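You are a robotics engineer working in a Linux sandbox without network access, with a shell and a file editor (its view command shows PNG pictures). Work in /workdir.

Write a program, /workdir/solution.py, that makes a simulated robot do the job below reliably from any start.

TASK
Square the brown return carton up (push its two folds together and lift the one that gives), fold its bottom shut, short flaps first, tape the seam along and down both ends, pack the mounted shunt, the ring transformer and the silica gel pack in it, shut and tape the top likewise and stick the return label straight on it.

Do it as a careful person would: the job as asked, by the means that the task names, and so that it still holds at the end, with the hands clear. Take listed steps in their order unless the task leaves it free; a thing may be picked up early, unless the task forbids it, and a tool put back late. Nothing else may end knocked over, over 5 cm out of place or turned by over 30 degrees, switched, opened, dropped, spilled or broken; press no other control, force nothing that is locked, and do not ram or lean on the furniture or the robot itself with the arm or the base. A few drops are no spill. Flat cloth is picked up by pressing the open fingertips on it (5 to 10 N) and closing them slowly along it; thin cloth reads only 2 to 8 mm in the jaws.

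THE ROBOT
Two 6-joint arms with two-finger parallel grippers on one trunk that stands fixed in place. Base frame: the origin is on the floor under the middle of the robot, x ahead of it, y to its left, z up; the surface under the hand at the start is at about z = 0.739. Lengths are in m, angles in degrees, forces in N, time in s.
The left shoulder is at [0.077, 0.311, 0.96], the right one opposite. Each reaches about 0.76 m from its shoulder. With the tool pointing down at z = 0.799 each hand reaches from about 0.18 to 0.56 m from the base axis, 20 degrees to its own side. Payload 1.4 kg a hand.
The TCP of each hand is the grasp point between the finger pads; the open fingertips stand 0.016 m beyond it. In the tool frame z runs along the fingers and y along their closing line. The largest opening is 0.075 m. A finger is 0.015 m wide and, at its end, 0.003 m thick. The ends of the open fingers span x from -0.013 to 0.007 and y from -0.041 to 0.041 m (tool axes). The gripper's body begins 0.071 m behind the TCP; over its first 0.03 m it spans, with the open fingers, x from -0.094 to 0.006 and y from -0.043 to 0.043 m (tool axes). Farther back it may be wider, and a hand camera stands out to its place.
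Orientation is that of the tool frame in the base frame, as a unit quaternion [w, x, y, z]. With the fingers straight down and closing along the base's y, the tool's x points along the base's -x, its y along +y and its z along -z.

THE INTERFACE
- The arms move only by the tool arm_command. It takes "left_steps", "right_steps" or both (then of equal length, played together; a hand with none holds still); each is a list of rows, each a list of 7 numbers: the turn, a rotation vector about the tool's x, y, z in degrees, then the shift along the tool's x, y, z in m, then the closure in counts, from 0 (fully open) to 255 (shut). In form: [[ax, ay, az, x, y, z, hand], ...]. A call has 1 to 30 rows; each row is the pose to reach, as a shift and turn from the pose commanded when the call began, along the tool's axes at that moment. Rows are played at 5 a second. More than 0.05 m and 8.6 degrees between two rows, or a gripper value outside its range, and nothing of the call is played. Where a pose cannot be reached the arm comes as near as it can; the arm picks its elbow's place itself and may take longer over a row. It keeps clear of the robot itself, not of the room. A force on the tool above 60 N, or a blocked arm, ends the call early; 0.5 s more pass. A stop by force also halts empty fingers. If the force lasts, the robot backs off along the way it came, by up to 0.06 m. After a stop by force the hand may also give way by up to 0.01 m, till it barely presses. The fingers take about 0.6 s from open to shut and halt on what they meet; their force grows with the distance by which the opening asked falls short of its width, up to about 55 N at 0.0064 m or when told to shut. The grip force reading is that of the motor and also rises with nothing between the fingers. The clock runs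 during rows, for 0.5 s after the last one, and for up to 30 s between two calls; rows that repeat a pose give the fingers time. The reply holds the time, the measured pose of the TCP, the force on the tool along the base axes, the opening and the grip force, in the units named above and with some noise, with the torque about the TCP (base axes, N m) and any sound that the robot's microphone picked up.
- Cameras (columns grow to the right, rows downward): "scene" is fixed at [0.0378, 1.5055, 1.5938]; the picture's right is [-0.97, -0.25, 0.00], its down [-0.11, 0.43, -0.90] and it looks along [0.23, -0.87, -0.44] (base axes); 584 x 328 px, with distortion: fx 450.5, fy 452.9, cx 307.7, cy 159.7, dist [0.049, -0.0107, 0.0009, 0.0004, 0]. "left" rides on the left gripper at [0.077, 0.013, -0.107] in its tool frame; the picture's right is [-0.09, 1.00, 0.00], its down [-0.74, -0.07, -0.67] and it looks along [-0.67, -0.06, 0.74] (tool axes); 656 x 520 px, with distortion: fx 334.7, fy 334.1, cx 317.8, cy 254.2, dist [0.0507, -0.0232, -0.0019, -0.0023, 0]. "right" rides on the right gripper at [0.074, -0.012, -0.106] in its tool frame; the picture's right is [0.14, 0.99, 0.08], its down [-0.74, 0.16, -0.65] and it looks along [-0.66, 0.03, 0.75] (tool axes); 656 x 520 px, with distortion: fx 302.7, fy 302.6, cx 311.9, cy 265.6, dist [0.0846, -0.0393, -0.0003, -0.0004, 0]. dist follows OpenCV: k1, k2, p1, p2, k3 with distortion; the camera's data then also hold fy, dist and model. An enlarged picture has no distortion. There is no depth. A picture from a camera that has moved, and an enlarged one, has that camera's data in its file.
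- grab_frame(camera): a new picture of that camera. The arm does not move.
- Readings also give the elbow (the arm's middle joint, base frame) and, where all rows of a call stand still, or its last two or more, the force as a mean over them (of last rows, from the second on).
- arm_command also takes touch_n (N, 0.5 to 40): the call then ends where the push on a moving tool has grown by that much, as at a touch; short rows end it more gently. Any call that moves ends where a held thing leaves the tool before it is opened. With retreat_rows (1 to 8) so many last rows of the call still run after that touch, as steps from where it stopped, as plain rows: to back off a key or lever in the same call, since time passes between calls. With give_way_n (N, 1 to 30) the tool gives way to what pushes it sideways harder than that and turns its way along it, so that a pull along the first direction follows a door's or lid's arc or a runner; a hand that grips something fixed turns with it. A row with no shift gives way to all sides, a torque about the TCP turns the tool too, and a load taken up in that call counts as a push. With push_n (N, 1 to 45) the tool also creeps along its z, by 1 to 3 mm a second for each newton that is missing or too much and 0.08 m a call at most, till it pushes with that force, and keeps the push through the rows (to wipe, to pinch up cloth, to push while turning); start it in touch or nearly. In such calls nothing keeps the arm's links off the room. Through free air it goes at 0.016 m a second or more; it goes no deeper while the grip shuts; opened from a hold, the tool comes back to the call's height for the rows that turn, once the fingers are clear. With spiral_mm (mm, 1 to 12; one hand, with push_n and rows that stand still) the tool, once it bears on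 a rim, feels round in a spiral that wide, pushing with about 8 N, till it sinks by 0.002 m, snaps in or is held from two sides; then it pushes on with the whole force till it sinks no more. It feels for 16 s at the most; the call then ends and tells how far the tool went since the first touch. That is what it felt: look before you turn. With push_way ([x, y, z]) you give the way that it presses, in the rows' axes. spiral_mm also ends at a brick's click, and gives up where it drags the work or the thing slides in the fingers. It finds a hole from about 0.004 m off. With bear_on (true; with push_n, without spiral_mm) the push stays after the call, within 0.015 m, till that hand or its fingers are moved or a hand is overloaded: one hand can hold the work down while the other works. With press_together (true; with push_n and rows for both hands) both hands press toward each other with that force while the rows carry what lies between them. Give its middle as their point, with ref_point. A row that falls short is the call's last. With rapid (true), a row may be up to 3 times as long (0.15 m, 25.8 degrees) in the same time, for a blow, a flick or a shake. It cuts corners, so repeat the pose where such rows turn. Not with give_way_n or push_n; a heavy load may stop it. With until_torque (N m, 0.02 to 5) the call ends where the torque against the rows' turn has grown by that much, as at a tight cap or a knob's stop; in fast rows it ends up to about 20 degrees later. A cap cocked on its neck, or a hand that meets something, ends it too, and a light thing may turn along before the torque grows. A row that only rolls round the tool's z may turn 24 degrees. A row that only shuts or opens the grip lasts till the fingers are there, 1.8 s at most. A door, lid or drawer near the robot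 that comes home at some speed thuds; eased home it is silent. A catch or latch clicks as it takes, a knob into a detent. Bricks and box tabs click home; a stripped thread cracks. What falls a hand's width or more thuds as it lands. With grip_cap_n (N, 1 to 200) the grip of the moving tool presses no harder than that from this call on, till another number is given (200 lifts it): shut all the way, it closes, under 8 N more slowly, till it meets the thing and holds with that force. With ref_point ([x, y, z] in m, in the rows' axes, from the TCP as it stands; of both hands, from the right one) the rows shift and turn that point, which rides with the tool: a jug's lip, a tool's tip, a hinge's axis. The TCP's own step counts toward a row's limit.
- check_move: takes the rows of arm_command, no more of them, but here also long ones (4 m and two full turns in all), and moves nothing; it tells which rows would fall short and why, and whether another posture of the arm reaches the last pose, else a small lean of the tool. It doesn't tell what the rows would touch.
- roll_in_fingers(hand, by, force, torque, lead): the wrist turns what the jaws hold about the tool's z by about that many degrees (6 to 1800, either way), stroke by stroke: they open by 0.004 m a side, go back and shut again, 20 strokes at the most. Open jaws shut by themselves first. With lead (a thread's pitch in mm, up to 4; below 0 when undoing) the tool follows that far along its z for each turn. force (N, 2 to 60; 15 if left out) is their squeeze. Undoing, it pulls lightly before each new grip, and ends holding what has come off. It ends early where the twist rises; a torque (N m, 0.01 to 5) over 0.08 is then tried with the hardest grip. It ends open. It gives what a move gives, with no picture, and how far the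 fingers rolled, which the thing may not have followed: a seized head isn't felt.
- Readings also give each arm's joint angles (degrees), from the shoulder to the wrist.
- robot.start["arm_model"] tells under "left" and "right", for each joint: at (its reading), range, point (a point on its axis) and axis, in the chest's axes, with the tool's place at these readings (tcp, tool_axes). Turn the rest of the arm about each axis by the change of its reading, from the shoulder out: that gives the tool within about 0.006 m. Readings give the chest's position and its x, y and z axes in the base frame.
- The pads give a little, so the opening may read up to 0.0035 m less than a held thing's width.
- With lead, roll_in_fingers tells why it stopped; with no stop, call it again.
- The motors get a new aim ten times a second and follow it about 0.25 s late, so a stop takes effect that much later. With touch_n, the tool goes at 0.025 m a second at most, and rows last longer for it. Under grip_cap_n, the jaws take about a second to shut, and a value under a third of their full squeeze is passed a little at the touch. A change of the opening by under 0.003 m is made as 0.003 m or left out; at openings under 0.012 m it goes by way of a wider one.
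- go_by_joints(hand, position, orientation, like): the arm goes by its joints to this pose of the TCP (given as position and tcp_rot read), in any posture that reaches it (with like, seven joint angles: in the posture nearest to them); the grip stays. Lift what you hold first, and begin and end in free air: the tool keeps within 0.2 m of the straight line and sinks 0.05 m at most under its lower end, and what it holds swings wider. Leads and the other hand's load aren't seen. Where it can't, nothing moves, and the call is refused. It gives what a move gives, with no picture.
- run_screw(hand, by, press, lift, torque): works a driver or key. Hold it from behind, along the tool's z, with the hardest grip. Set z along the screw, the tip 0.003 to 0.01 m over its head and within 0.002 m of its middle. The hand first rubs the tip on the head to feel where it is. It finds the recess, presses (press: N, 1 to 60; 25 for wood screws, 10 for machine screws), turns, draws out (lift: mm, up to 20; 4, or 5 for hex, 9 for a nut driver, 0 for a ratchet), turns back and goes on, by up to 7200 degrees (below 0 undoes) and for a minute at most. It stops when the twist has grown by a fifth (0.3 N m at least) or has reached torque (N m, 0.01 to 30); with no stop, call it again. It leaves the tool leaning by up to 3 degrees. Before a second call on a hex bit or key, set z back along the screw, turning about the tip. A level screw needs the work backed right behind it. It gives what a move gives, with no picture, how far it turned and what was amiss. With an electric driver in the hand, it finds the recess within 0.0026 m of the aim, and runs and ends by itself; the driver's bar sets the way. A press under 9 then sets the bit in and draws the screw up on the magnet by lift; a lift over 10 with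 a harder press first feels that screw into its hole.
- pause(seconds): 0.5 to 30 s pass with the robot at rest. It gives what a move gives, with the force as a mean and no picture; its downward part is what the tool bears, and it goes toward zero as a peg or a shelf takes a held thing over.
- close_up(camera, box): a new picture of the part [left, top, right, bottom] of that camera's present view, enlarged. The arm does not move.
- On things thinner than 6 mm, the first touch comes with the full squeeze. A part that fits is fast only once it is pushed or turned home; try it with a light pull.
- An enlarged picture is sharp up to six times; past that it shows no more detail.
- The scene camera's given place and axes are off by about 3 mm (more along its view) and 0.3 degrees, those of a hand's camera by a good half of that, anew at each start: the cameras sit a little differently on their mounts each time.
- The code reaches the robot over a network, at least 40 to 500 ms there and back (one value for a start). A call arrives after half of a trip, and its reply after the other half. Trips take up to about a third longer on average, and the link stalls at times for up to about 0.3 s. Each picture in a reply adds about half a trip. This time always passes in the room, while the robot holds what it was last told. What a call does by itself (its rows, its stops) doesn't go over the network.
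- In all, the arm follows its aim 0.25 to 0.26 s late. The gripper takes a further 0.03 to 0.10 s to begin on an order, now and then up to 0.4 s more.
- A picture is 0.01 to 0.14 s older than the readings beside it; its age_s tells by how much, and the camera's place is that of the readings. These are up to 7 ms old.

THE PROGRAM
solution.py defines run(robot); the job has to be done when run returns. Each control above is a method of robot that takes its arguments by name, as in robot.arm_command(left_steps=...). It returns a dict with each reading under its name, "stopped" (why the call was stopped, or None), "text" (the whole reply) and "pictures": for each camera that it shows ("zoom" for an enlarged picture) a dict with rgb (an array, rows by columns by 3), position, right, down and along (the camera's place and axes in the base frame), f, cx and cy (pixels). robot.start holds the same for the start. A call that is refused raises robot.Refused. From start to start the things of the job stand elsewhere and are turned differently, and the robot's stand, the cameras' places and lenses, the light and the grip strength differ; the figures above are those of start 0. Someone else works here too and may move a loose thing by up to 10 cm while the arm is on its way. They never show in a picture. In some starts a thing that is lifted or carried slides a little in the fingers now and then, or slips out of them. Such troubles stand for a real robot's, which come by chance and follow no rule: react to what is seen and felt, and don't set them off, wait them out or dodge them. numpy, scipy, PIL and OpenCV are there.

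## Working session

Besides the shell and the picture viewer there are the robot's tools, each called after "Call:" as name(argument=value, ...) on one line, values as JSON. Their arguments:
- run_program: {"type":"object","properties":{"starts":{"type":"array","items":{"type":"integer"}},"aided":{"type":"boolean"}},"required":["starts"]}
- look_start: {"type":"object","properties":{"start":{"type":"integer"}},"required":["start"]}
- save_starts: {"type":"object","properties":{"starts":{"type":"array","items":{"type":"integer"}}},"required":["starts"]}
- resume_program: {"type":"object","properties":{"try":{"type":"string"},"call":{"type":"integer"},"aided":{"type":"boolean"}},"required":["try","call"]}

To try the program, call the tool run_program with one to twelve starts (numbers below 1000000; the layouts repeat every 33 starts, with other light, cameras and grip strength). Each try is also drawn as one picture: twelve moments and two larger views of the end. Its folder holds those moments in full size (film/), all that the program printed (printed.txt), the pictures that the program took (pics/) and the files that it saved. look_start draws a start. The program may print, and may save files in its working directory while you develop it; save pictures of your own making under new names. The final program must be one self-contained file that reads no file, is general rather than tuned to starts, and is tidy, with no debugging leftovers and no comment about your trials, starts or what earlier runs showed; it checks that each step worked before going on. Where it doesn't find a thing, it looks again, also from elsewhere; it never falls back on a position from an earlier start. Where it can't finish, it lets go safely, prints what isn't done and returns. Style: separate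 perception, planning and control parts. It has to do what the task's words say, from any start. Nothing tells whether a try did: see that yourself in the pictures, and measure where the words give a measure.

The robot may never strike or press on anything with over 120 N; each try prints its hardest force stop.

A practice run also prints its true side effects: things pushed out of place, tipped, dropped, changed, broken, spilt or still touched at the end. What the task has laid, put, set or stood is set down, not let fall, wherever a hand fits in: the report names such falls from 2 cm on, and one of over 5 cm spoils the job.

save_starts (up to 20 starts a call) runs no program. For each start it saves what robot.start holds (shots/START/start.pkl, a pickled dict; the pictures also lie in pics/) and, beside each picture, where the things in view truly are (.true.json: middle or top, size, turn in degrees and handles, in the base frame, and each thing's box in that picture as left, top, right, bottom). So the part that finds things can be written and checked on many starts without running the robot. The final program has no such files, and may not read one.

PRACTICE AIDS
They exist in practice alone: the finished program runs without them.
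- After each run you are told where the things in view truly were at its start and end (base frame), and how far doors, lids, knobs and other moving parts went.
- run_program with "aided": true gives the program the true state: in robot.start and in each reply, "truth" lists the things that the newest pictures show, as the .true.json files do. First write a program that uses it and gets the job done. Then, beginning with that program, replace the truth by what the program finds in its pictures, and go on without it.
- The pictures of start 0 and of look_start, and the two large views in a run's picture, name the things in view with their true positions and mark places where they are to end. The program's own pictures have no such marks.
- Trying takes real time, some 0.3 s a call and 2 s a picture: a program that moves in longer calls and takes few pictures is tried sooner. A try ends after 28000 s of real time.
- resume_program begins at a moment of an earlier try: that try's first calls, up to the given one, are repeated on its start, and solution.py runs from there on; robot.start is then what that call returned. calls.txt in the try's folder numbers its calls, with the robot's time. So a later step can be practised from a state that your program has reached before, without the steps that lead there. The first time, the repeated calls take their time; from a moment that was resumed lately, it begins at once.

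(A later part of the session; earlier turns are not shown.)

```bash
cd /workdir && ls -la . src dev && wc -l src/* dev/*.py
```

```text
.:
total 108
drwxr-xr-x  9 agent agent  4096 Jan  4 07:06 .
drwxr-xr-x 22 root  root   4096 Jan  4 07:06 ..
drwxr-xr-x  2 agent agent  4096 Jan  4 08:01 __pycache__
drwxr-xr-x  2 agent agent  4096 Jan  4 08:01 dev
drwxr-xr-x  2 agent agent  4096 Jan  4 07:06 pics
drwxr-xr-x 44 agent agent  4096 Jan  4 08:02 runs
drwxr-xr-x 35 agent agent  4096 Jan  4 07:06 shots
-rw-r--r--  1 agent agent 65484 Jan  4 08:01 solution.py
drwxr-xr-x  2 agent agent  4096 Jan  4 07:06 src
drwxr-xr-x  3 agent agent  4096 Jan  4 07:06 start0

dev:
total 444
drwxr-xr-x 2 agent agent   4096 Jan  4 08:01 .
drwxr-xr-x 9 agent agent   4096 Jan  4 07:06 ..
-rw-r--r-- 1 agent agent    877 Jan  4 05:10 an1.py
-rw-r--r-- 1 agent agent    681 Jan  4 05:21 an2.py
-rwxr-xr-x 1 agent agent    109 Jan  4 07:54 b.sh
-rwxr-xr-x 1 agent agent    148 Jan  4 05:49 build.sh
-rw-r--r-- 1 agent agent  78668 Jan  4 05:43 cal.pkl
-rw-r--r-- 1 agent agent   1996 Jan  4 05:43 cal.py
-rw-r--r-- 1 agent agent   3026 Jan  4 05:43 cal2.py
-rw-r--r-- 1 agent agent   1640 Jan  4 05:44 cal3.py
-rw-r--r-- 1 agent agent   1270 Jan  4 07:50 d.py
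-rw-r--r-- 1 agent agent   2734 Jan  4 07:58 dry.py
-rw-r--r-- 1 agent agent   1099 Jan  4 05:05 dv.py
-rw-r--r-- 1 agent agent    516 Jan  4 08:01 e1.py
-rw-r--r-- 1 agent agent   1283 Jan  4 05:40 e2.py
-rw-r--r-- 1 agent agent  14941 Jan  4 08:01 hooks.py
-rw-r--r-- 1 agent agent    824 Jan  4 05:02 kin0.py
-rw-r--r-- 1 agent agent  11591 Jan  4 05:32 lib0.py
-rw-r--r-- 1 agent agent 248415 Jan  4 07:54 m.png
-rw-r--r-- 1 agent agent    666 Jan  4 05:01 mont.py
-rw-r--r-- 1 agent agent    430 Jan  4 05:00 montage.py
-rwxr-xr-x 1 agent agent    241 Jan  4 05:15 show.sh
-rw-r--r-- 1 agent agent   1007 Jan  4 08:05 t.py
-rw-r--r-- 1 agent agent    240 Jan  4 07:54 tail.py
-rw-r--r-- 1 agent agent   8577 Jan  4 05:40 vis.py

src:
total 68
drwxr-xr-x 2 agent agent  4096 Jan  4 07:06 .
drwxr-xr-x 9 agent agent  4096 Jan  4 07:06 ..
-rw-r--r-- 1 agent agent  5777 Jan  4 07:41 a_geometry.py
-rw-r--r-- 1 agent agent  7945 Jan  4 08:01 b_models.py
-rw-r--r-- 1 agent agent 13362 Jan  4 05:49 c_vision.py
-rw-r--r-- 1 agent agent  6306 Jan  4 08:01 e_planning.py
-rw-r--r-- 1 agent agent 12837 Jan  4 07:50 f_control.py
-rw-r--r-- 1 agent agent  3560 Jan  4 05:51 g_job.py
   187 src/a_geometry.py
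   162 src/b_models.py
   253 src/c_vision.py
   118 src/e_planning.py
   264 src/f_control.py
    70 src/g_job.py
    19 dev/an1.py
    15 dev/an2.py
    28 dev/cal.py
    43 dev/cal2.py
    27 dev/cal3.py
    24 dev/d.py
    40 dev/dry.py
    21 dev/dv.py
    10 dev/e1.py
    22 dev/e2.py
   196 dev/hooks.py
    18 dev/kin0.py
   208 dev/lib0.py
    14 dev/mont.py
    11 dev/montage.py
    16 dev/t.py
     8 dev/tail.py
   115 dev/vis.py
  1889 total
```

```bash
cd /workdir && cat src/a_geometry.py src/b_models.py
```

```text
import itertools
import re

import cv2
import numpy as np
from scipy.optimize import least_squares
from scipy.spatial.transform import Rotation

# ======================================================================== geometry

X, Y, Z = np.eye(3)
HANDS = ('left', 'right')
OTHER = {'left': 'right', 'right': 'left'}
SIDE = {'left': 1, 'right': -1}


class Failure(Exception):
    """A step that did not work."""


def norm(v):
    return np.linalg.norm(v, axis=-1)


def unit(v):
    v = np.asarray(v, float)
    return v / (norm(v)[..., None] + 1e-12)


def cosd(a):
    return np.cos(np.radians(a))


def sind(a):
    return np.sin(np.radians(a))


def wrap(a, period=360.0):
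    return (a + period / 2) % period - period / 2


def heading(v):
    return np.degrees(np.arctan2(v[1], v[0]))


def rot(axis, degrees):
    """Rotation matrices about one axis, for one angle or an array of them."""
    x, y, z = unit(axis)
    k = np.array([[0, -z, y], [z, 0, -x], [-y, x, 0]])
    a = np.radians(degrees)[..., None, None]
    return np.eye(3) + np.sin(a) * k + (1 - np.cos(a)) * (k @ k)


def turn_matrix(degrees):
    return Rotation.from_rotvec(np.radians(degrees)).as_matrix()


def turn_vector(R):
    return np.degrees(Rotation.from_matrix(R).as_rotvec())


def frame(z, x=None, y=None):
    """Axes with the given z and with x (or y) as near as possible to the given one."""
    z = unit(z)
    if x is None:
        x = np.cross(y, z)
    x = unit(x - z * (z @ x))
    return np.column_stack([x, np.cross(z, x), z])


def corners(low, high):
    return np.array(list(itertools.product(*zip(low, high))), float)


def grid(*values):
    """Every combination of the given values, as one array for each."""
    return [g.ravel().astype(float) for g in np.meshgrid(*values, indexing='ij')]


def vectors(x, y, z):
    return np.stack(np.broadcast_arrays(x, y, z), -1).astype(float)


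def apply(R, v):
    return (R @ np.asarray(v, float)[..., None])[..., 0]


class Pose:
    """A place and three axes, or an array of them."""

    def __init__(self, p=np.zeros(3), R=np.eye(3)):
        shape = np.broadcast_shapes(np.shape(p)[:-1], np.shape(R)[:-2])
        self.p, self.R = np.broadcast_to(p, shape + (3,)).astype(float), np.broadcast_to(R, shape + (3, 3)).astype(float)

    @staticmethod
    def row(poses):
        """These poses one after another, along a new last index."""
        return Pose(np.stack(np.broadcast_arrays(*[t.p for t in poses]), -2),
                    np.stack(np.broadcast_arrays(*[t.R for t in poses]), -3))

    def __getitem__(self, index):
        return Pose(self.p[index], self.R[index])

    def __len__(self):
        return len(self.p)

    def __call__(self, points):
        return self.p + (np.asarray(points, float) @ self.R.T if self.R.ndim == 2 else apply(self.R, points))

    def __mul__(self, other):
        return Pose(self(other.p), self.R @ other.R)

    def __add__(self, shift):
        return Pose(self.p + shift, self.R)

    def __sub__(self, shift):
        return Pose(self.p - shift, self.R)

    def local(self, points):
        return (np.asarray(points, float) - self.p) @ self.R

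    def inverse(self):
        back = np.swapaxes(self.R, -1, -2)
        return Pose(-apply(back, self.p), back)

    def turned(self, R, about):
        return Pose(about + apply(R, self.p - about), R @ self.R)

    def towards(self, other, share):
        return Pose(self.p + np.multiply.outer(share, other.p - self.p),
                    self.R @ turn_matrix(np.multiply.outer(share, turn_vector(self.R.T @ other.R))))

    def angle_to(self, other):
        return norm(turn_vector(self.R.T @ other.R))


class Boxes:
    """Oriented boxes: centres, axes and half sizes."""

    def __init__(self, centres=(), axes=(), halves=()):
        self.C, self.H = np.reshape(centres, (-1, 3)), np.reshape(halves, (-1, 3))
        self.R = np.reshape(axes, (-1, 3, 3))

    @staticmethod
    def between(low, high):
        return Boxes(np.add(low, high) / 2, np.eye(3), np.subtract(high, low) / 2)

    def __add__(self, other):
        return Boxes(*(np.concatenate(pair) for pair in ((self.C, other.C), (self.R, other.R), (self.H, other.H))))

    def __getitem__(self, index):
        return Boxes(self.C[index], self.R[index], self.H[index])

    def __len__(self):
        return len(self.C)

    def at(self, pose):
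        return Boxes(pose(self.C), pose.R @ self.R, self.H)

    def points(self, index, local):
        """Places given by box number and by coordinates from -1 to 1."""
        return self.C[index] + np.einsum('nij,nj->ni', self.R[index], local * self.H[index])

    def corners(self):
        return self.C[:, None] + (corners(-np.ones(3), np.ones(3)) * self.H[:, None]) @ self.R.transpose(0, 2, 1)

    def distance(self, points):
        """Signed distance of points from the nearest box."""
        best = np.full(points.shape[:-1], np.inf)
        for c, R, h in zip(self.C, self.R, self.H):
            d = np.abs((points - c) @ R) - h
            best = np.minimum(best, norm(np.maximum(d, 0)) + np.minimum(d.max(-1), 0))
        return best

    def cast(self, origin, rays):
        """First hit of each ray: its length, the box, the axis of the face and the face's normal."""
        o = np.einsum('bi,bij->bj', origin - self.C, self.R)
        d = np.einsum('ni,bij->nbj', rays, self.R)
        d = np.where(np.abs(d) < 1e-9, 1e-9, d)
        enter, leave = (-np.sign(d) * self.H - o) / d, (np.sign(d) * self.H - o) / d
        t = enter.max(2)
        t = np.where((t < leave.min(2)) & (t > 0), t, np.inf)
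        box, n = t.argmin(1), np.arange(len(rays))
        axis = enter[n, box].argmax(1)
        return t[n, box], box, axis, self.R[box, :, axis] * -np.sign(d[n, box, axis])[:, None]


# ======================================================================== models of the arms and of the carton

JOINT_LOW = np.array([-148, -88, 16, -88, 2, -118.0])
JOINT_HIGH = np.array([173, 118, 175, 88, 178, 118.0])
JOINT_STIFFNESS = np.array([80, 80, 80, 10, 10, 10.0])
UPPER_ARM, FOREARM, WRIST_LINK = 0.264, np.array([0.245, 0, 0.06]), 0.074
WRIST_TO_TCP = np.array([0.044, 0, 0.1663])
FULL_OPENING = 0.075
TIP = np.array([-0.0015, 0, 0.016])


def arm_base(hand):
    return np.array([0.06, 0.3 * SIDE[hand], 0.96])


def forward(hand, q):
    """TCP, tool axes, and a point and an axis of each joint, for joint angles (..., 6)."""
    s, q = SIDE[hand], np.asarray(q, float)
    R1 = rot(Z, -s * q[..., 0])
    shoulder = arm_base(hand) + 0.02 * R1[..., 0]
    R2 = R1 @ rot(Y, q[..., 1])
    elbow = shoulder + UPPER_ARM * R2[..., 2]
    R3 = R2 @ rot(Y, q[..., 2] - 90)
    wrist = elbow + R3 @ FOREARM
    R4 = R3 @ rot(Y, q[..., 3])
    centre = wrist + WRIST_LINK * R4[..., 0]
    R = R4 @ rot(Z, s * (q[..., 4] - 90)) @ rot(X, -s * q[..., 5]) @ rot(Y, 90.0)
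    points = np.stack([shoulder - 0.02 * R1[..., 0], shoulder, elbow, wrist, centre, centre], -2)
    axes = np.stack([-s * R1[..., 2], R1[..., 1], R1[..., 1], R1[..., 1], s * R4[..., 2], -s * R[..., 2]], -2)
    return centre + R @ WRIST_TO_TCP, R, points, axes


def inverse(hand, p, R):
    """Joint angles for tool poses; a pose out of reach gets an elbow angle below its range."""
    s, z = SIDE[hand], R[..., 2]
    w = p - R @ WRIST_TO_TCP - arm_base(hand)
    a = np.arctan2(w[..., 1], w[..., 0])
    out = np.stack([np.cos(a), np.sin(a), 0 * a], -1)
    across = np.cross(Z, out)
    yaw = np.arcsin(np.clip((z * across).sum(-1), -1, 1))
    pitch = wrap(np.arctan2(-z[..., 2], (z * out).sum(-1)) - 1, 2 * np.pi) + 1
    link = np.cos(pitch)[..., None] * out - np.sin(pitch)[..., None] * Z
    w = w - WRIST_LINK * link
    r, h = (w * out).sum(-1) - 0.02, w[..., 2]
    l1, l2, d = UPPER_ARM, norm(FOREARM), np.hypot(r, h)
    shoulder = np.degrees(np.arctan2(r, h) - np.arccos(np.clip((l1 * l1 + d * d - l2 * l2) / (2 * l1 * d), -1, 1)))
    elbow = 180 - np.degrees(np.arccos(np.clip((l1 * l1 + l2 * l2 - d * d) / (2 * l1 * l2), -1, 1))
                             - np.arctan2(FOREARM[2], FOREARM[0]))
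    level = np.cross(across, link)
    roll = np.arctan2((np.cross(level, R[..., 0]) * z).sum(-1), (level * R[..., 0]).sum(-1))
    return np.stack([-s * np.degrees(a), shoulder, elbow - 500 * np.maximum(0, d - l1 - l2),
                     np.degrees(pitch) - shoulder - elbow + 90, 90 + s * np.degrees(yaw), -s * np.degrees(roll)], -1)


def joint_margin(q):
    """Degrees left to the nearest end of a joint's useful range."""
    return np.minimum(q - JOINT_LOW - [0, 0, 12, 0, 6, 0], JOINT_HIGH - [0, 0, 0, 0, 6, 0] - q).min(-1)


class ArmModel:
    """Where the tool and its camera truly are for given readings.

    The parameters are joint zeros (6), shift (3) and tilt (2) of the arm's base, the wrist's sag (1),
    and shift (3) and turn (3) of the camera on its bracket."""

    SPREAD = np.array([1, 1, 1, 2, 2.5, 3, .007, .005, .005, .25, .25, .35, .002, .002, .003, .2, .2, .2])
    MEAN = 0.4 * np.eye(18)[11]

    def __init__(self, hand, mount):
        self.hand, self.mount, self.x = hand, mount, self.MEAN.copy()

    def _errors(self, q):
        pitch = q[..., 1] + q[..., 2] + q[..., 3] - 90
        return self.x[:6] + (self.x[11] * cosd(pitch) * (0.76 + 0.48 * sind(q[..., 4])))[..., None] * np.eye(6)[3]

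    def _base(self):
        base = arm_base(self.hand)
        return Pose().turned(turn_matrix([*self.x[9:11], 0]), base) + self.x[6:9]

    def chain(self, q):
        base = self._base()
        p, R, points, axes = forward(self.hand, q + self._errors(q))
        return base(p), base.R @ R, base(points), axes @ base.R.T

    def tool(self, q):
        return Pose(*self.chain(q)[:2])

    def as_read(self):
        """The arm as the robot itself takes it to be."""
        model = ArmModel(self.hand, self.mount)
        model.x = 0 * self.x
        return model

    def camera_mount(self):
        return self.mount * Pose(self.x[12:15], turn_matrix(self.x[15:18]))

    def joints(self, poses):
        """Readings at which the tool truly has these poses."""
        read = self._base().inverse() * (poses if isinstance(poses, Pose) else Pose.row(poses))
        q = inverse(self.hand, read.p, read.R)
        return q - self._errors(q)


FINGER_HULL = np.array([[.006, 0, .016], [-.009, 0, .016], [.006, .003, .016], [-.009, .003, .016], [.006, .012, -.02],
                        [-.04, .012, -.02], [-.055, 0, -.035], [.006, .026, -.052], [-.098, .026, -.054],
                        [-.098, 0, -.054], [.006, 0, -.07], [.006, .026, -.07], [-.098, 0, -.07], [-.098, .026, -.07]])
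FINGER_BALLS = np.array([[.002, .0015, .013, .003], [-.005, .0015, .013, .003], [.001, .003, .002, .005],
                         [-.015, .003, .002, .005], [-.001, .005, -.014, .007], [-.018, .005, -.014, .007],
                         [-.031, .004, -.016, .006], [-.004, .009, -.035, .011], [-.025, .009, -.035, .011],
                         [-.046, .007, -.037, .009], [-.007, .013, -.058, .014], [-.033, .013, -.058, .014],
                         [-.058, .013, -.058, .014], [-.084, .011, -.062, .013]])
BODY_BALLS = np.array([[x, y, -.079, .014] for x in (-.007, -.032, -.057, -.082) for y in (-.032, 0, .032)]
                      + [[-.044, 0, -z, .033] for z in (.11, .14, .17)]
                      + [[0, 0, -.135, .011], [.025, 0, -.13, .011], [.05, 0, -.125, .013], [.085, 0, -.12, .026]])


def gripper_hulls(opening):
    """Convex parts of the gripper in the tool frame."""
    fingers = [(FINGER_HULL + Y * opening / 2) * [1, s, 1] for s in (-1, 1)]
    return fingers + [corners([-.098, -.05, -.09], [.008, .05, -.062]), corners([-.08, -.04, -.19], [-.01, .04, -.085])]


def gripper_balls(opening):
    """Balls (x, y, z, radius) that fill the gripper, in the tool frame."""
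    fingers = [(FINGER_BALLS + [0, opening / 2, 0, 0]) * [1, s, 1, 1] for s in (-1, 1)]
    return np.vstack(fingers + [BODY_BALLS])


def arm_balls(model, q, tool_balls):
    """Centres and radii of balls that fill the tool and the arm, for joint angles (..., 6)."""
    p, R, points, axes = model.chain(q)
    shoulder, elbow, wrist, centre = (points[..., k, :] for k in (1, 2, 3, 4))
    up = SIDE[model.hand] * axes[..., 4, :]
    links = [centre + 0.048 * up, centre, wrist, (wrist + centre) / 2 + 0.03 * up, elbow, (shoulder + elbow) / 2]
    links += [elbow + share * (wrist - elbow) for share in (0.25, 0.5, 0.75)]
    radii = [.04, .037, .042, .035, .05, .045, .05, .045, .042]
    centres = np.concatenate([p[..., None, :] + tool_balls[:, :3] @ np.swapaxes(R, -1, -2), np.stack(links, -2)], -2)
    return centres, np.concatenate([tool_balls[:, 3], radii])


LENGTH, WIDTH, FLAP, CARD = 0.22, 0.15, 0.076, 0.004
HALF_HEIGHT = (0.0556, 0.0517)
FLAP_INSET = (0.002, 0.004)


def carton_panels(opening, flaps=np.zeros(8)):
    """The carton's panels about the middle of its front wall, with y toward the top.

    Walls 0-3 (front, right, back, left), their bottom flaps 4-7 and their top flaps 8-11."""
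    parts, hinge = [None] * 12, np.array([-LENGTH / 2, 0, CARD / 2])
    for k, (angle, length) in enumerate(((0, LENGTH), (opening, WIDTH), (180, LENGTH), (180 + opening, WIDTH))):
        R, half = rot(Y, -float(angle)), HALF_HEIGHT[k % 2]
        centre = hinge + R @ [length / 2, 0, -CARD / 2]
        hinge = hinge + length * R[:, 0]
        parts[k] = centre, R, [length / 2, half, CARD / 2]
        for end, s in enumerate((-1, 1)):
            F = R @ rot(X, s * float(flaps[4 * end + k]))
            parts[4 + 4 * end + k] = (centre + s * half * Y + s * FLAP / 2 * F[:, 1], F,
                                      [length / 2 - FLAP_INSET[k % 2], FLAP / 2, CARD / 2])
    return Boxes(*zip(*parts))
```

```bash
cd /workdir && cat src/c_vision.py src/e_planning.py
```

```text
# ======================================================================== perception: pictures and edge fitting


class View:
    """A picture with its camera. `free` marks the pixels that the robot does not hide."""

    def __init__(self, camera, picture, pose, joints=None):
        self.camera, self.rgb, self.pose, self.joints = camera, picture['rgb'], pose, joints
        self.f = np.array([picture['f'], picture.get('fy', picture['f'])])
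        self.c = np.array([picture['cx'], picture['cy']])
        self.dist = np.array(picture.get('dist', np.zeros(5)), float)
        self.free = np.ones(self.rgb.shape[:2], np.uint8)
        log = np.log(cv2.GaussianBlur(self.rgb.astype(np.float32), (0, 0), 0.8) + 6)
        self.colour = np.dstack([log[..., :2].mean(2), log[..., 0] - log[..., 1], log[..., 1] - log[..., 2]])
        self.grey = self.tint = self.card = None

    def _pixels(self, d):
        z = np.maximum(d[..., 2], 1e-3)
        x, y = np.clip(d[..., 0] / z, -3, 3), np.clip(d[..., 1] / z, -3, 3)
        k1, k2, p1, p2, k3 = self.dist
        r2 = np.minimum(x * x + y * y, 2.2)
        k = 1 + r2 * (k1 + r2 * (k2 + r2 * k3))
        return self.c + self.f * np.stack([x * k + 2 * p1 * x * y + p2 * (r2 + 2 * x * x),
                                           y * k + p1 * (r2 + 2 * y * y) + 2 * p2 * x * y], -1)

    def project(self, points):
        return self._pixels(self.pose.local(points))

    def depth(self, points):
        return self.pose.local(points)[..., 2]

    def rays(self, pixels):
        pixels = np.asarray(pixels, float)
        d = np.concatenate([(pixels - self.c) / self.f, np.ones(pixels.shape[:-1] + (1,))], -1)
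        for _ in range(4):
            d[..., :2] += (pixels - self._pixels(d)) / self.f
        return d @ self.pose.R.T

    def on_plane(self, pixels, height):
        d = self.rays(pixels)
        return self.pose.p + d * ((height - self.pose.p[2]) / np.minimum(d[..., 2], -1e-3))[..., None]

    def hide(self, points, grow=4):
        """Mark the convex hull of these points as hidden."""
        points = points[self.depth(points) > 0.01]
        if len(points) > 2:
            hull = cv2.convexHull(self.project(points).astype(np.int32))
            cv2.fillConvexPoly(self.free, hull, 0)
            cv2.polylines(self.free, [hull], True, 0, 2 * grow)

    def hide_balls(self, centres, radii):
        for pixel, depth, radius in zip(self.project(centres), self.depth(centres), radii):
            if depth > radius:
                cv2.circle(self.free, tuple(int(c) for c in pixel), int(self.f[0] * (radius + 0.008) / depth), 0, -1)

    @staticmethod
    def sample(image, pixels):
        shape = pixels.shape[:-1]
        grid = pixels.reshape(-1, shape[-1], 2).astype(np.float32)
        values = cv2.remap(image, grid[..., 0], grid[..., 1], cv2.INTER_LINEAR, borderMode=cv2.BORDER_CONSTANT)
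        return values.reshape(shape + image.shape[2:])

    def sees(self, points):
        return (self.depth(points) > 0.03) & (self.sample(self.free, self.project(points)) > 0)

    def balance(self, grey=None, tint=None):
        """Find the hue of the table and of the card, unless they are given, and how like card each pixel is."""
        colours = self.colour[self.free > 0][::7]
        hues = colours[colours[:, 0] > np.percentile(colours[:, 0], 35), 1:]
        if grey is None:
            counts, a, b = np.histogram2d(*hues.T, bins=40, range=[[-.3, .3]] * 2)
            i, j = np.unravel_index(cv2.GaussianBlur(counts, (0, 0), 1.5).argmax(), counts.shape)
            grey = np.array([a[i], b[j]]) + 0.0075
        if tint is None:
            brown = hues[np.all((hues - grey > [.1, .15]) & (hues - grey < [.3, .45]), 1)] - grey
            tint = np.median(brown, 0) if len(brown) > 100 else np.array([.19, .29])
        self.grey, self.tint = grey, tint
        hue = self.colour[..., 1:] - grey
        along, off = hue @ tint / (tint @ tint), np.abs(hue @ [tint[1], -tint[0]]) / norm(tint)
        self.card = (ramp(along, .4, .7) * ramp(along, 1.9, 1.6) * ramp(off, .16, .1)).astype(np.float32)


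def ramp(value, zero, one):
    return np.clip((value - zero) / (one - zero), 0, 1)


AGAINST_ROOM, AGAINST_CUT, AGAINST_CARD = range(3)


def visible_rims(view, panels, spacing=7):
    """Visible points on the rims of the panels' broad faces.

    Gives each point's panel, its place on that, its pixel, the outward normal and what lies beyond it."""
    index, local, along, inward = [], [], [], []
    for b, (c, R, h) in enumerate(zip(panels.C, panels.R, panels.H)):
        to_camera = view.pose.p - c
        for axis, s in itertools.product((0, 1), (-1, 1)):
            n = int(np.clip(2 * h[axis] * view.f[0] / norm(to_camera) / spacing, 3, 30))
            place = np.zeros((n, 3))
            place[:, axis] = (np.arange(n) + 0.5) / n * 1.9 - 0.95
            place[:, 1 - axis], place[:, 2] = s, np.sign(to_camera @ R[:, 2])
            index += [b] * n
            local.append(place)
            along += [R[:, axis]] * n
            inward += [-s * R[:, 1 - axis]] * n
    index, local = np.array(index), np.vstack(local)
    points = panels.points(index, local)
    pixels = view.project(points)
    normal = unit(view.project(points + 1e-3 * np.array(along)) - pixels) @ [[0, 1], [-1, 0]]
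    normal *= -np.sign(((view.project(points + 1e-3 * np.array(inward)) - pixels) * normal).sum(1))[:, None]
    keep = view.sees(points)
    index, local, pixels, normal, points = (a[keep] for a in (index, local, pixels, normal, points))
    if not keep.any():
        return index, local, pixels, normal, index
    t_in, panel, axis_in, face_in = panels.cast(view.pose.p, view.rays(pixels - 2 * normal))
    t_out, _, axis_out, face_out = panels.cast(view.pose.p, view.rays(pixels + 1.2 * normal))
    flush = (axis_out == 2) & ((face_in * face_out).sum(1) > 0.94) & (np.abs(t_out - view.depth(points)) < 0.008)
    keep = np.isfinite(t_in) & (panel == index) & (axis_in == 2) & ~flush
    beyond = np.where(np.isinf(t_out), AGAINST_ROOM, np.where(axis_out != 2, AGAINST_CUT, AGAINST_CARD))
    return tuple(a[keep] for a in (index, local, pixels, normal, beyond))


def rim_scores(view, pixels, normal, beyond, reach):
    """How much the picture looks like the expected rim, for each point and each offset along its normal."""
    steps = np.arange(-reach - 3, reach + 4.0)
    sideways = np.array([-2, 0, 2.0])[:, None, None] * (normal @ [[0, 1], [-1, 0]])[:, None, None]
    grid = pixels[:, None, None] + steps[:, None] * normal[:, None, None] + sideways
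    colour, card = view.sample(view.colour, grid).mean(1), view.sample(view.card, grid).mean(1)
    free = view.sample(view.free, grid).min(1) > 0
    change = colour[:, 4:-2] - colour[:, 2:-4]
    light, hue = change[..., 0], np.maximum(-change[..., 1] - change[..., 2], 0)
    strength = np.choose(beyond[:, None], [np.hypot(1.5 * hue, 0.5 * light) * (1 - 0.8 * card[:, 6:]),
                                           np.maximum(-light, 0) + 0.7 * hue, 1.5 * np.abs(light)])
    score = np.minimum(card[:, 1:-5], card[:, :-6]) * strength / (strength + 0.12)
    return np.where(free[:, :-6] & free[:, 6:], score, 0.15)


def best_offsets(slopes, scores, start, rng):
    """The step, in spreads, that brings the most points onto their rims: a narrowing random search."""
    size, reach = slopes.shape[1], scores.shape[1] // 2
    steps, rows = np.arange(-reach, reach + 1.0), np.arange(len(slopes))
    cov = np.linalg.inv(np.eye(size) + slopes.T @ slopes / len(slopes) / (0.5 * reach) ** 2)
    best = mean = np.zeros(size)
    for k in range(14):
        blur = np.exp(-0.5 * ((steps[:, None] - steps) / max(0.8, 0.22 * reach * 0.78 ** k)) ** 2)
        smooth = np.pad(scores ** 2 @ (blur / blur.sum(0) ** 0.7), ((0, 0), (1, 1)))
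        tries = np.vstack([best, mean, rng.multivariate_normal(mean, cov, 400, method='cholesky')])
        offsets = np.clip(np.rint(tries @ slopes.T + reach + 1), 0, 2 * reach + 2).astype(int)
        top = tries[np.argsort(0.5 * ((tries + start) ** 2).sum(1) - smooth[rows, offsets].sum(1))[:40]]
        best, mean, cov = top[0], top[:20].mean(0), 0.6 * np.cov(top.T).reshape(size, size) + 0.35 * cov
    return best


class Fit:
    """Parameters that bring a model's rims onto the edges in some pictures.

    model(x) gives the panels for each view. `share` is the part of the `count` rim points that found an edge."""

    def __init__(self, views, model, spread, reaches=(30, 10, 4), seed=0):
        spread, rng = np.asarray(spread, float), np.random.default_rng(seed)
        size = len(spread)
        self.x, self.cov, self.share, self.count = np.zeros(size), np.diag(spread ** 2), 0.0, 0
        for stage, reach in enumerate(reaches + (3,)):
            panels, nudged = model(self.x), [model(self.x + 0.01 * spread * e) for e in np.eye(size)]
            slopes, scores = [], []
            for k, view in enumerate(views):
                index, local, pixels, normal, beyond = visible_rims(view, panels[k])
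                if len(index):
                    moved = np.array([view.project(m[k].points(index, local)) for m in nudged])
                    slopes.append(100 * ((moved - pixels) * normal).sum(2).T)
                    scores.append(rim_scores(view, pixels, normal, beyond, reach))
            if not slopes:
                self.share, self.count = 0.0, 0
                return
            slopes, scores, start = np.vstack(slopes), np.vstack(scores), self.x / spread
            step = best_offsets(slopes, scores, start, rng) if stage < len(reaches) else np.zeros(size)
            steps = np.arange(-reach, reach + 1.0)
            for _ in range(5):
                near = scores ** 3 * np.exp(-0.5 * ((steps - (slopes @ step)[:, None]) / 1.5) ** 2)
                total = near.sum(1)
                target, weight = near @ steps / (total + 1e-9), 0.5 * total / (total + 0.1)
                information = slopes.T @ (slopes * weight[:, None]) + np.eye(size)
                step = np.linalg.solve(information, slopes.T @ (weight * target) - start)
            self.x = self.x + step * spread
            self.cov = np.linalg.inv(information) * np.outer(spread, spread)
            self.share, self.count = float((weight > 0.25).mean()), len(slopes)


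def nudge(x, about):
    """The motion by x[:3] with a turn of x[3:6] degrees about a point."""
    return Pose(np.zeros(3)).turned(turn_matrix(x[3:6]), about) + x[:3]


class Calibration:
    """The errors of both arms and of the scene camera, found from pictures of the flat carton."""

    SCENE_SPREAD = np.array([.003, .003, .006, .3, .3, .3])
    JITTER = np.diag(np.array([.001] * 3 + [.17] * 3) ** 2)

    def __init__(self, start):
        self.arms = {h: ArmModel(h, read_pose(start, h).inverse() * camera_pose(start['pictures'][h])) for h in HANDS}
        self.scene_given, self.scene_error = camera_pose(start['pictures']['scene']), np.zeros(6)
        self.sightings = []

    def camera(self, name, joints=None):
        if name == 'scene':
            return self.scene_given * Pose(self.scene_error[:3], turn_matrix(self.scene_error[3:]))
        return self.arms[name].tool(joints) * self.arms[name].camera_mount()

    def sight(self, view, carton, spread, reaches):
        """Measure where the camera is against the flat carton. Tells whether that worked."""
        flat = carton_panels(2).at(carton)
        fits = [Fit([view], lambda x: [flat.at(nudge(x, view.pose.p))], spread, reaches, seed) for seed in range(2)]
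        fit = max(fits, key=lambda f: f.share * f.count)
        if fit.share < 0.7 or fit.count < 40:
            return False
        seen = nudge(fit.x, view.pose.p) * carton
        weight = np.linalg.cholesky(np.linalg.inv(2 * fit.cov + self.JITTER)).T @ np.kron(np.eye(2), seen.R)
        self.sightings.append((view.camera, view.joints, seen.inverse() * view.pose, weight))
        return True

    def solve(self, carton):
        """Fit all errors and the carton's place. Gives that place and the misfit of each sighting."""
        spread = np.concatenate([ArmModel.SPREAD, ArmModel.SPREAD, self.SCENE_SPREAD, [.1, .1, .02, 20]])
        mean = np.concatenate([ArmModel.MEAN, ArmModel.MEAN, np.zeros(10)])

        def unpack(z):
            x = mean + z * spread
            self.arms['left'].x, self.arms['right'].x, self.scene_error = x[:18], x[18:36], x[36:42]
            return Pose(carton.p + x[42:45], rot(Z, x[45]) @ carton.R)

        def misfits(z):
            to_carton, rows = unpack(z).inverse(), []
            for name, joints, seen, weight in self.sightings:
                expected = to_carton * self.camera(name, joints)
                rows.append(weight @ np.concatenate([expected.p - seen.p, turn_vector(expected.R @ seen.R.T)]))
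            return np.array(rows)

        z = least_squares(lambda z: np.concatenate([misfits(z).ravel(), z]), np.zeros(len(spread)), max_nfev=4).x
        misfit = norm(misfits(z))
        return unpack(z), misfit


def read_pose(reply, hand):
    w, x, y, z = reply[hand + '_tcp_rot']
    return Pose(reply[hand + '_position'], Rotation.from_quat([x, y, z, w]).as_matrix())


def camera_pose(picture):
    axes = np.column_stack([picture['right'], picture['down'], picture['along']])
    return Pose(picture['position'], Rotation.from_matrix(axes).as_matrix())


# ======================================================================== planning: clearance and ways

ROBOT_BODY = Boxes.between([-.1, -.5, .825], [.155, .5, .895]) + Boxes.between([-.2, -.07, 0], [.03, .07, 1.8])


class Space:
    """What one arm, with what it holds, has to keep clear of."""

    def __init__(self, model, tool_balls, obstacles, other_balls):
        self.model, self.tool_balls = model, tool_balls
        self.obstacles, self.other_balls = obstacles + ROBOT_BODY, other_balls

    def clearance(self, q):
        centres, radii = arm_balls(self.model, np.atleast_2d(q), self.tool_balls)
        gap = (self.obstacles.distance(centres) - radii).min(1)
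        if self.other_balls is not None:
            others, other_radii = self.other_balls
            square = (centres ** 2).sum(2)[..., None] + (others ** 2).sum(1) - 2 * centres @ others.T
            gap = np.minimum(gap, (np.sqrt(np.maximum(square, 0)) - radii[:, None] - other_radii).min((1, 2)) - 0.01)
        return gap

    def find_way(self, start, goal, margin=0.025):
        """Joint angles along a free way: straight if that is free, else by two growing trees."""
        ends = np.array([start, goal])
        end_gaps = np.minimum(self.clearance(ends) - 0.003, margin)

        def free(a, b):
            q = np.linspace(a, b, int(np.abs(b - a).max() / 2.5) + 2)
            from_ends = np.abs(q[:, None] - ends).max(2)
            return np.all(self.clearance(q) >= np.minimum((end_gaps + 0.0012 * np.maximum(from_ends - 2, 0)).min(1), margin))

        if free(start, goal):
            return [start, goal]
        rng = np.random.default_rng(0)
        low = np.maximum(ends.min(0) - [30, 50, 50, 50, 40, 40], JOINT_LOW + [3, 3, 15, 3, 12, 3])
        high = np.minimum(ends.max(0) + [30, 20, 30, 50, 40, 40], JOINT_HIGH - [3, 3, 20, 3, 12, 3])
        trees = [[[start]], [[goal]]]
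        for k in range(1500):
            grown, other = trees[k % 2], trees[1 - k % 2]
            target = rng.uniform(low, high)
            branch = min(grown, key=lambda b: norm(b[-1] - target))
            node = branch[-1] + (target - branch[-1]) * min(1, rng.uniform(10, 60) / norm(target - branch[-1]))
            if not free(branch[-1], node):
                continue
            grown.append(branch + [node])
            meeting = min(other, key=lambda b: norm(b[-1] - node))
            if free(node, meeting[-1]):
                way = grown[-1] + meeting[::-1]
                return shorten(way if k % 2 == 0 else way[::-1], free, rng)
        raise Failure('no free way for the %s arm' % self.model.hand)


def shorten(way, free, rng):
    for _ in range(30):
        if len(way) < 3:
            break
        i, j = sorted(rng.choice(len(way) - 1, 2, replace=False))
        a, b = (way[k] + rng.choice([rng.uniform(), end]) * (way[k + 1] - way[k]) for k, end in ((i, 0), (j, 1)))
        if free(a, b):
            way = way[:i + 1] + [a, b] + way[j + 1:]
            way = [q for k, q in enumerate(way) if k == 0 or norm(q - way[k - 1]) > 1e-6]
    return way



def ball_gaps(a, b):
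    """Least distance between two sets of balls, for any leading indices."""
    square = (a[0] ** 2).sum(-1)[..., None] + (b[0] ** 2).sum(-1)[..., None, :] - 2 * a[0] @ np.swapaxes(b[0], -1, -2)
    return (np.sqrt(np.maximum(square, 0)) - a[1][:, None] - b[1]).min((-1, -2))


def merit(value, enough):
    """Up to 1 for a margin that is large enough, and far below 0 for one that is used up."""
    return np.minimum(value / enough, 1) + 3 * np.minimum(value / enough - 0.2, 0)


class Options:
    """The best of many ways (n x m poses) that one hand could take.

    The whole arm keeps clear of `room`. All of it but the last `bare` metres of the fingers keeps clear of `work`,
    which is given once or for each of the m stages. `forces` are those that the tool is to exert at the stages."""

    def __init__(self, arm, ways, room, work=Boxes(), cost=0.0, opening=0.0, forces=np.zeros(3), bare=0.035, keep=50):
        q = arm.model.joints(ways)
        asked = q + arm.twist(q, np.asarray(forces), arm.point) + arm.twist(q, arm.weight * Z, arm.middle)
        jump = np.abs(np.diff(q, axis=1, prepend=q[:, :1])).max(2)
        margin = np.min([joint_margin(q), joint_margin(asked), 75 - jump], (0, 2))
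        score = merit(margin, 15) - cost
        best = np.argsort(-score)[:max(1, min(15 * keep, (margin > 0).sum()))]
        tool = np.vstack([gripper_balls(opening), arm.load_balls])
        centres, radii = arm_balls(arm.model, q[best], tool)
        counted = np.ones(len(radii), bool)
        counted[:len(tool)] = tool[:, 2] < TIP[2] - bare
        counted[len(tool) - len(arm.load_balls):len(tool)] = bare == 0
        stages = [work] * q.shape[1] if isinstance(work, Boxes) else work
        work_gap = np.min([(w.distance(centres[:, k, counted]) - radii[counted]).min(1) for k, w in enumerate(stages)], 0)
        room_gap = ((room + ROBOT_BODY).distance(centres) - radii).min((1, 2))
        score = score[best] + 2 * merit(room_gap, 0.025) + 2 * merit(work_gap, 0.012)
        kept = np.argsort(-score)[:keep]
        self.index, self.score, self.ways = best[kept], score[kept], ways[best[kept]]
        self.margins = np.column_stack([margin[self.index], 1e3 * room_gap[kept], 1e3 * work_gap[kept]])
        self.true = centres[kept], radii
        self.told = arm_balls(arm.model.as_read(), asked[self.index], gripper_balls(opening))

    @classmethod
    def staying(cls, arm, forces=np.zeros((1, 3))):
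        return cls(arm, Pose.row([arm.goal] * len(forces))[None], Boxes(), opening=arm.opening, forces=arm.force + forces)

    def beside(self, other):
        """The best pair of ways for both hands: its score and its rank among the options of each hand."""
        gaps = np.array([np.minimum(ball_gaps((self.true[0][k], self.true[1]), other.true),
                                    ball_gaps((self.told[0][k], self.told[1]), other.told) - 0.01).min(1)
                         for k in range(len(self.index))])
        score = self.score[:, None] + other.score + 2 * merit(gaps, 0.02)
        i, j = np.unravel_index(score.argmax(), score.shape)
        trace('DBG pair', self.margins[i].round(), other.margins[j].round(), round(gaps[i, j], 3))
        return score[i, j], i, j
```

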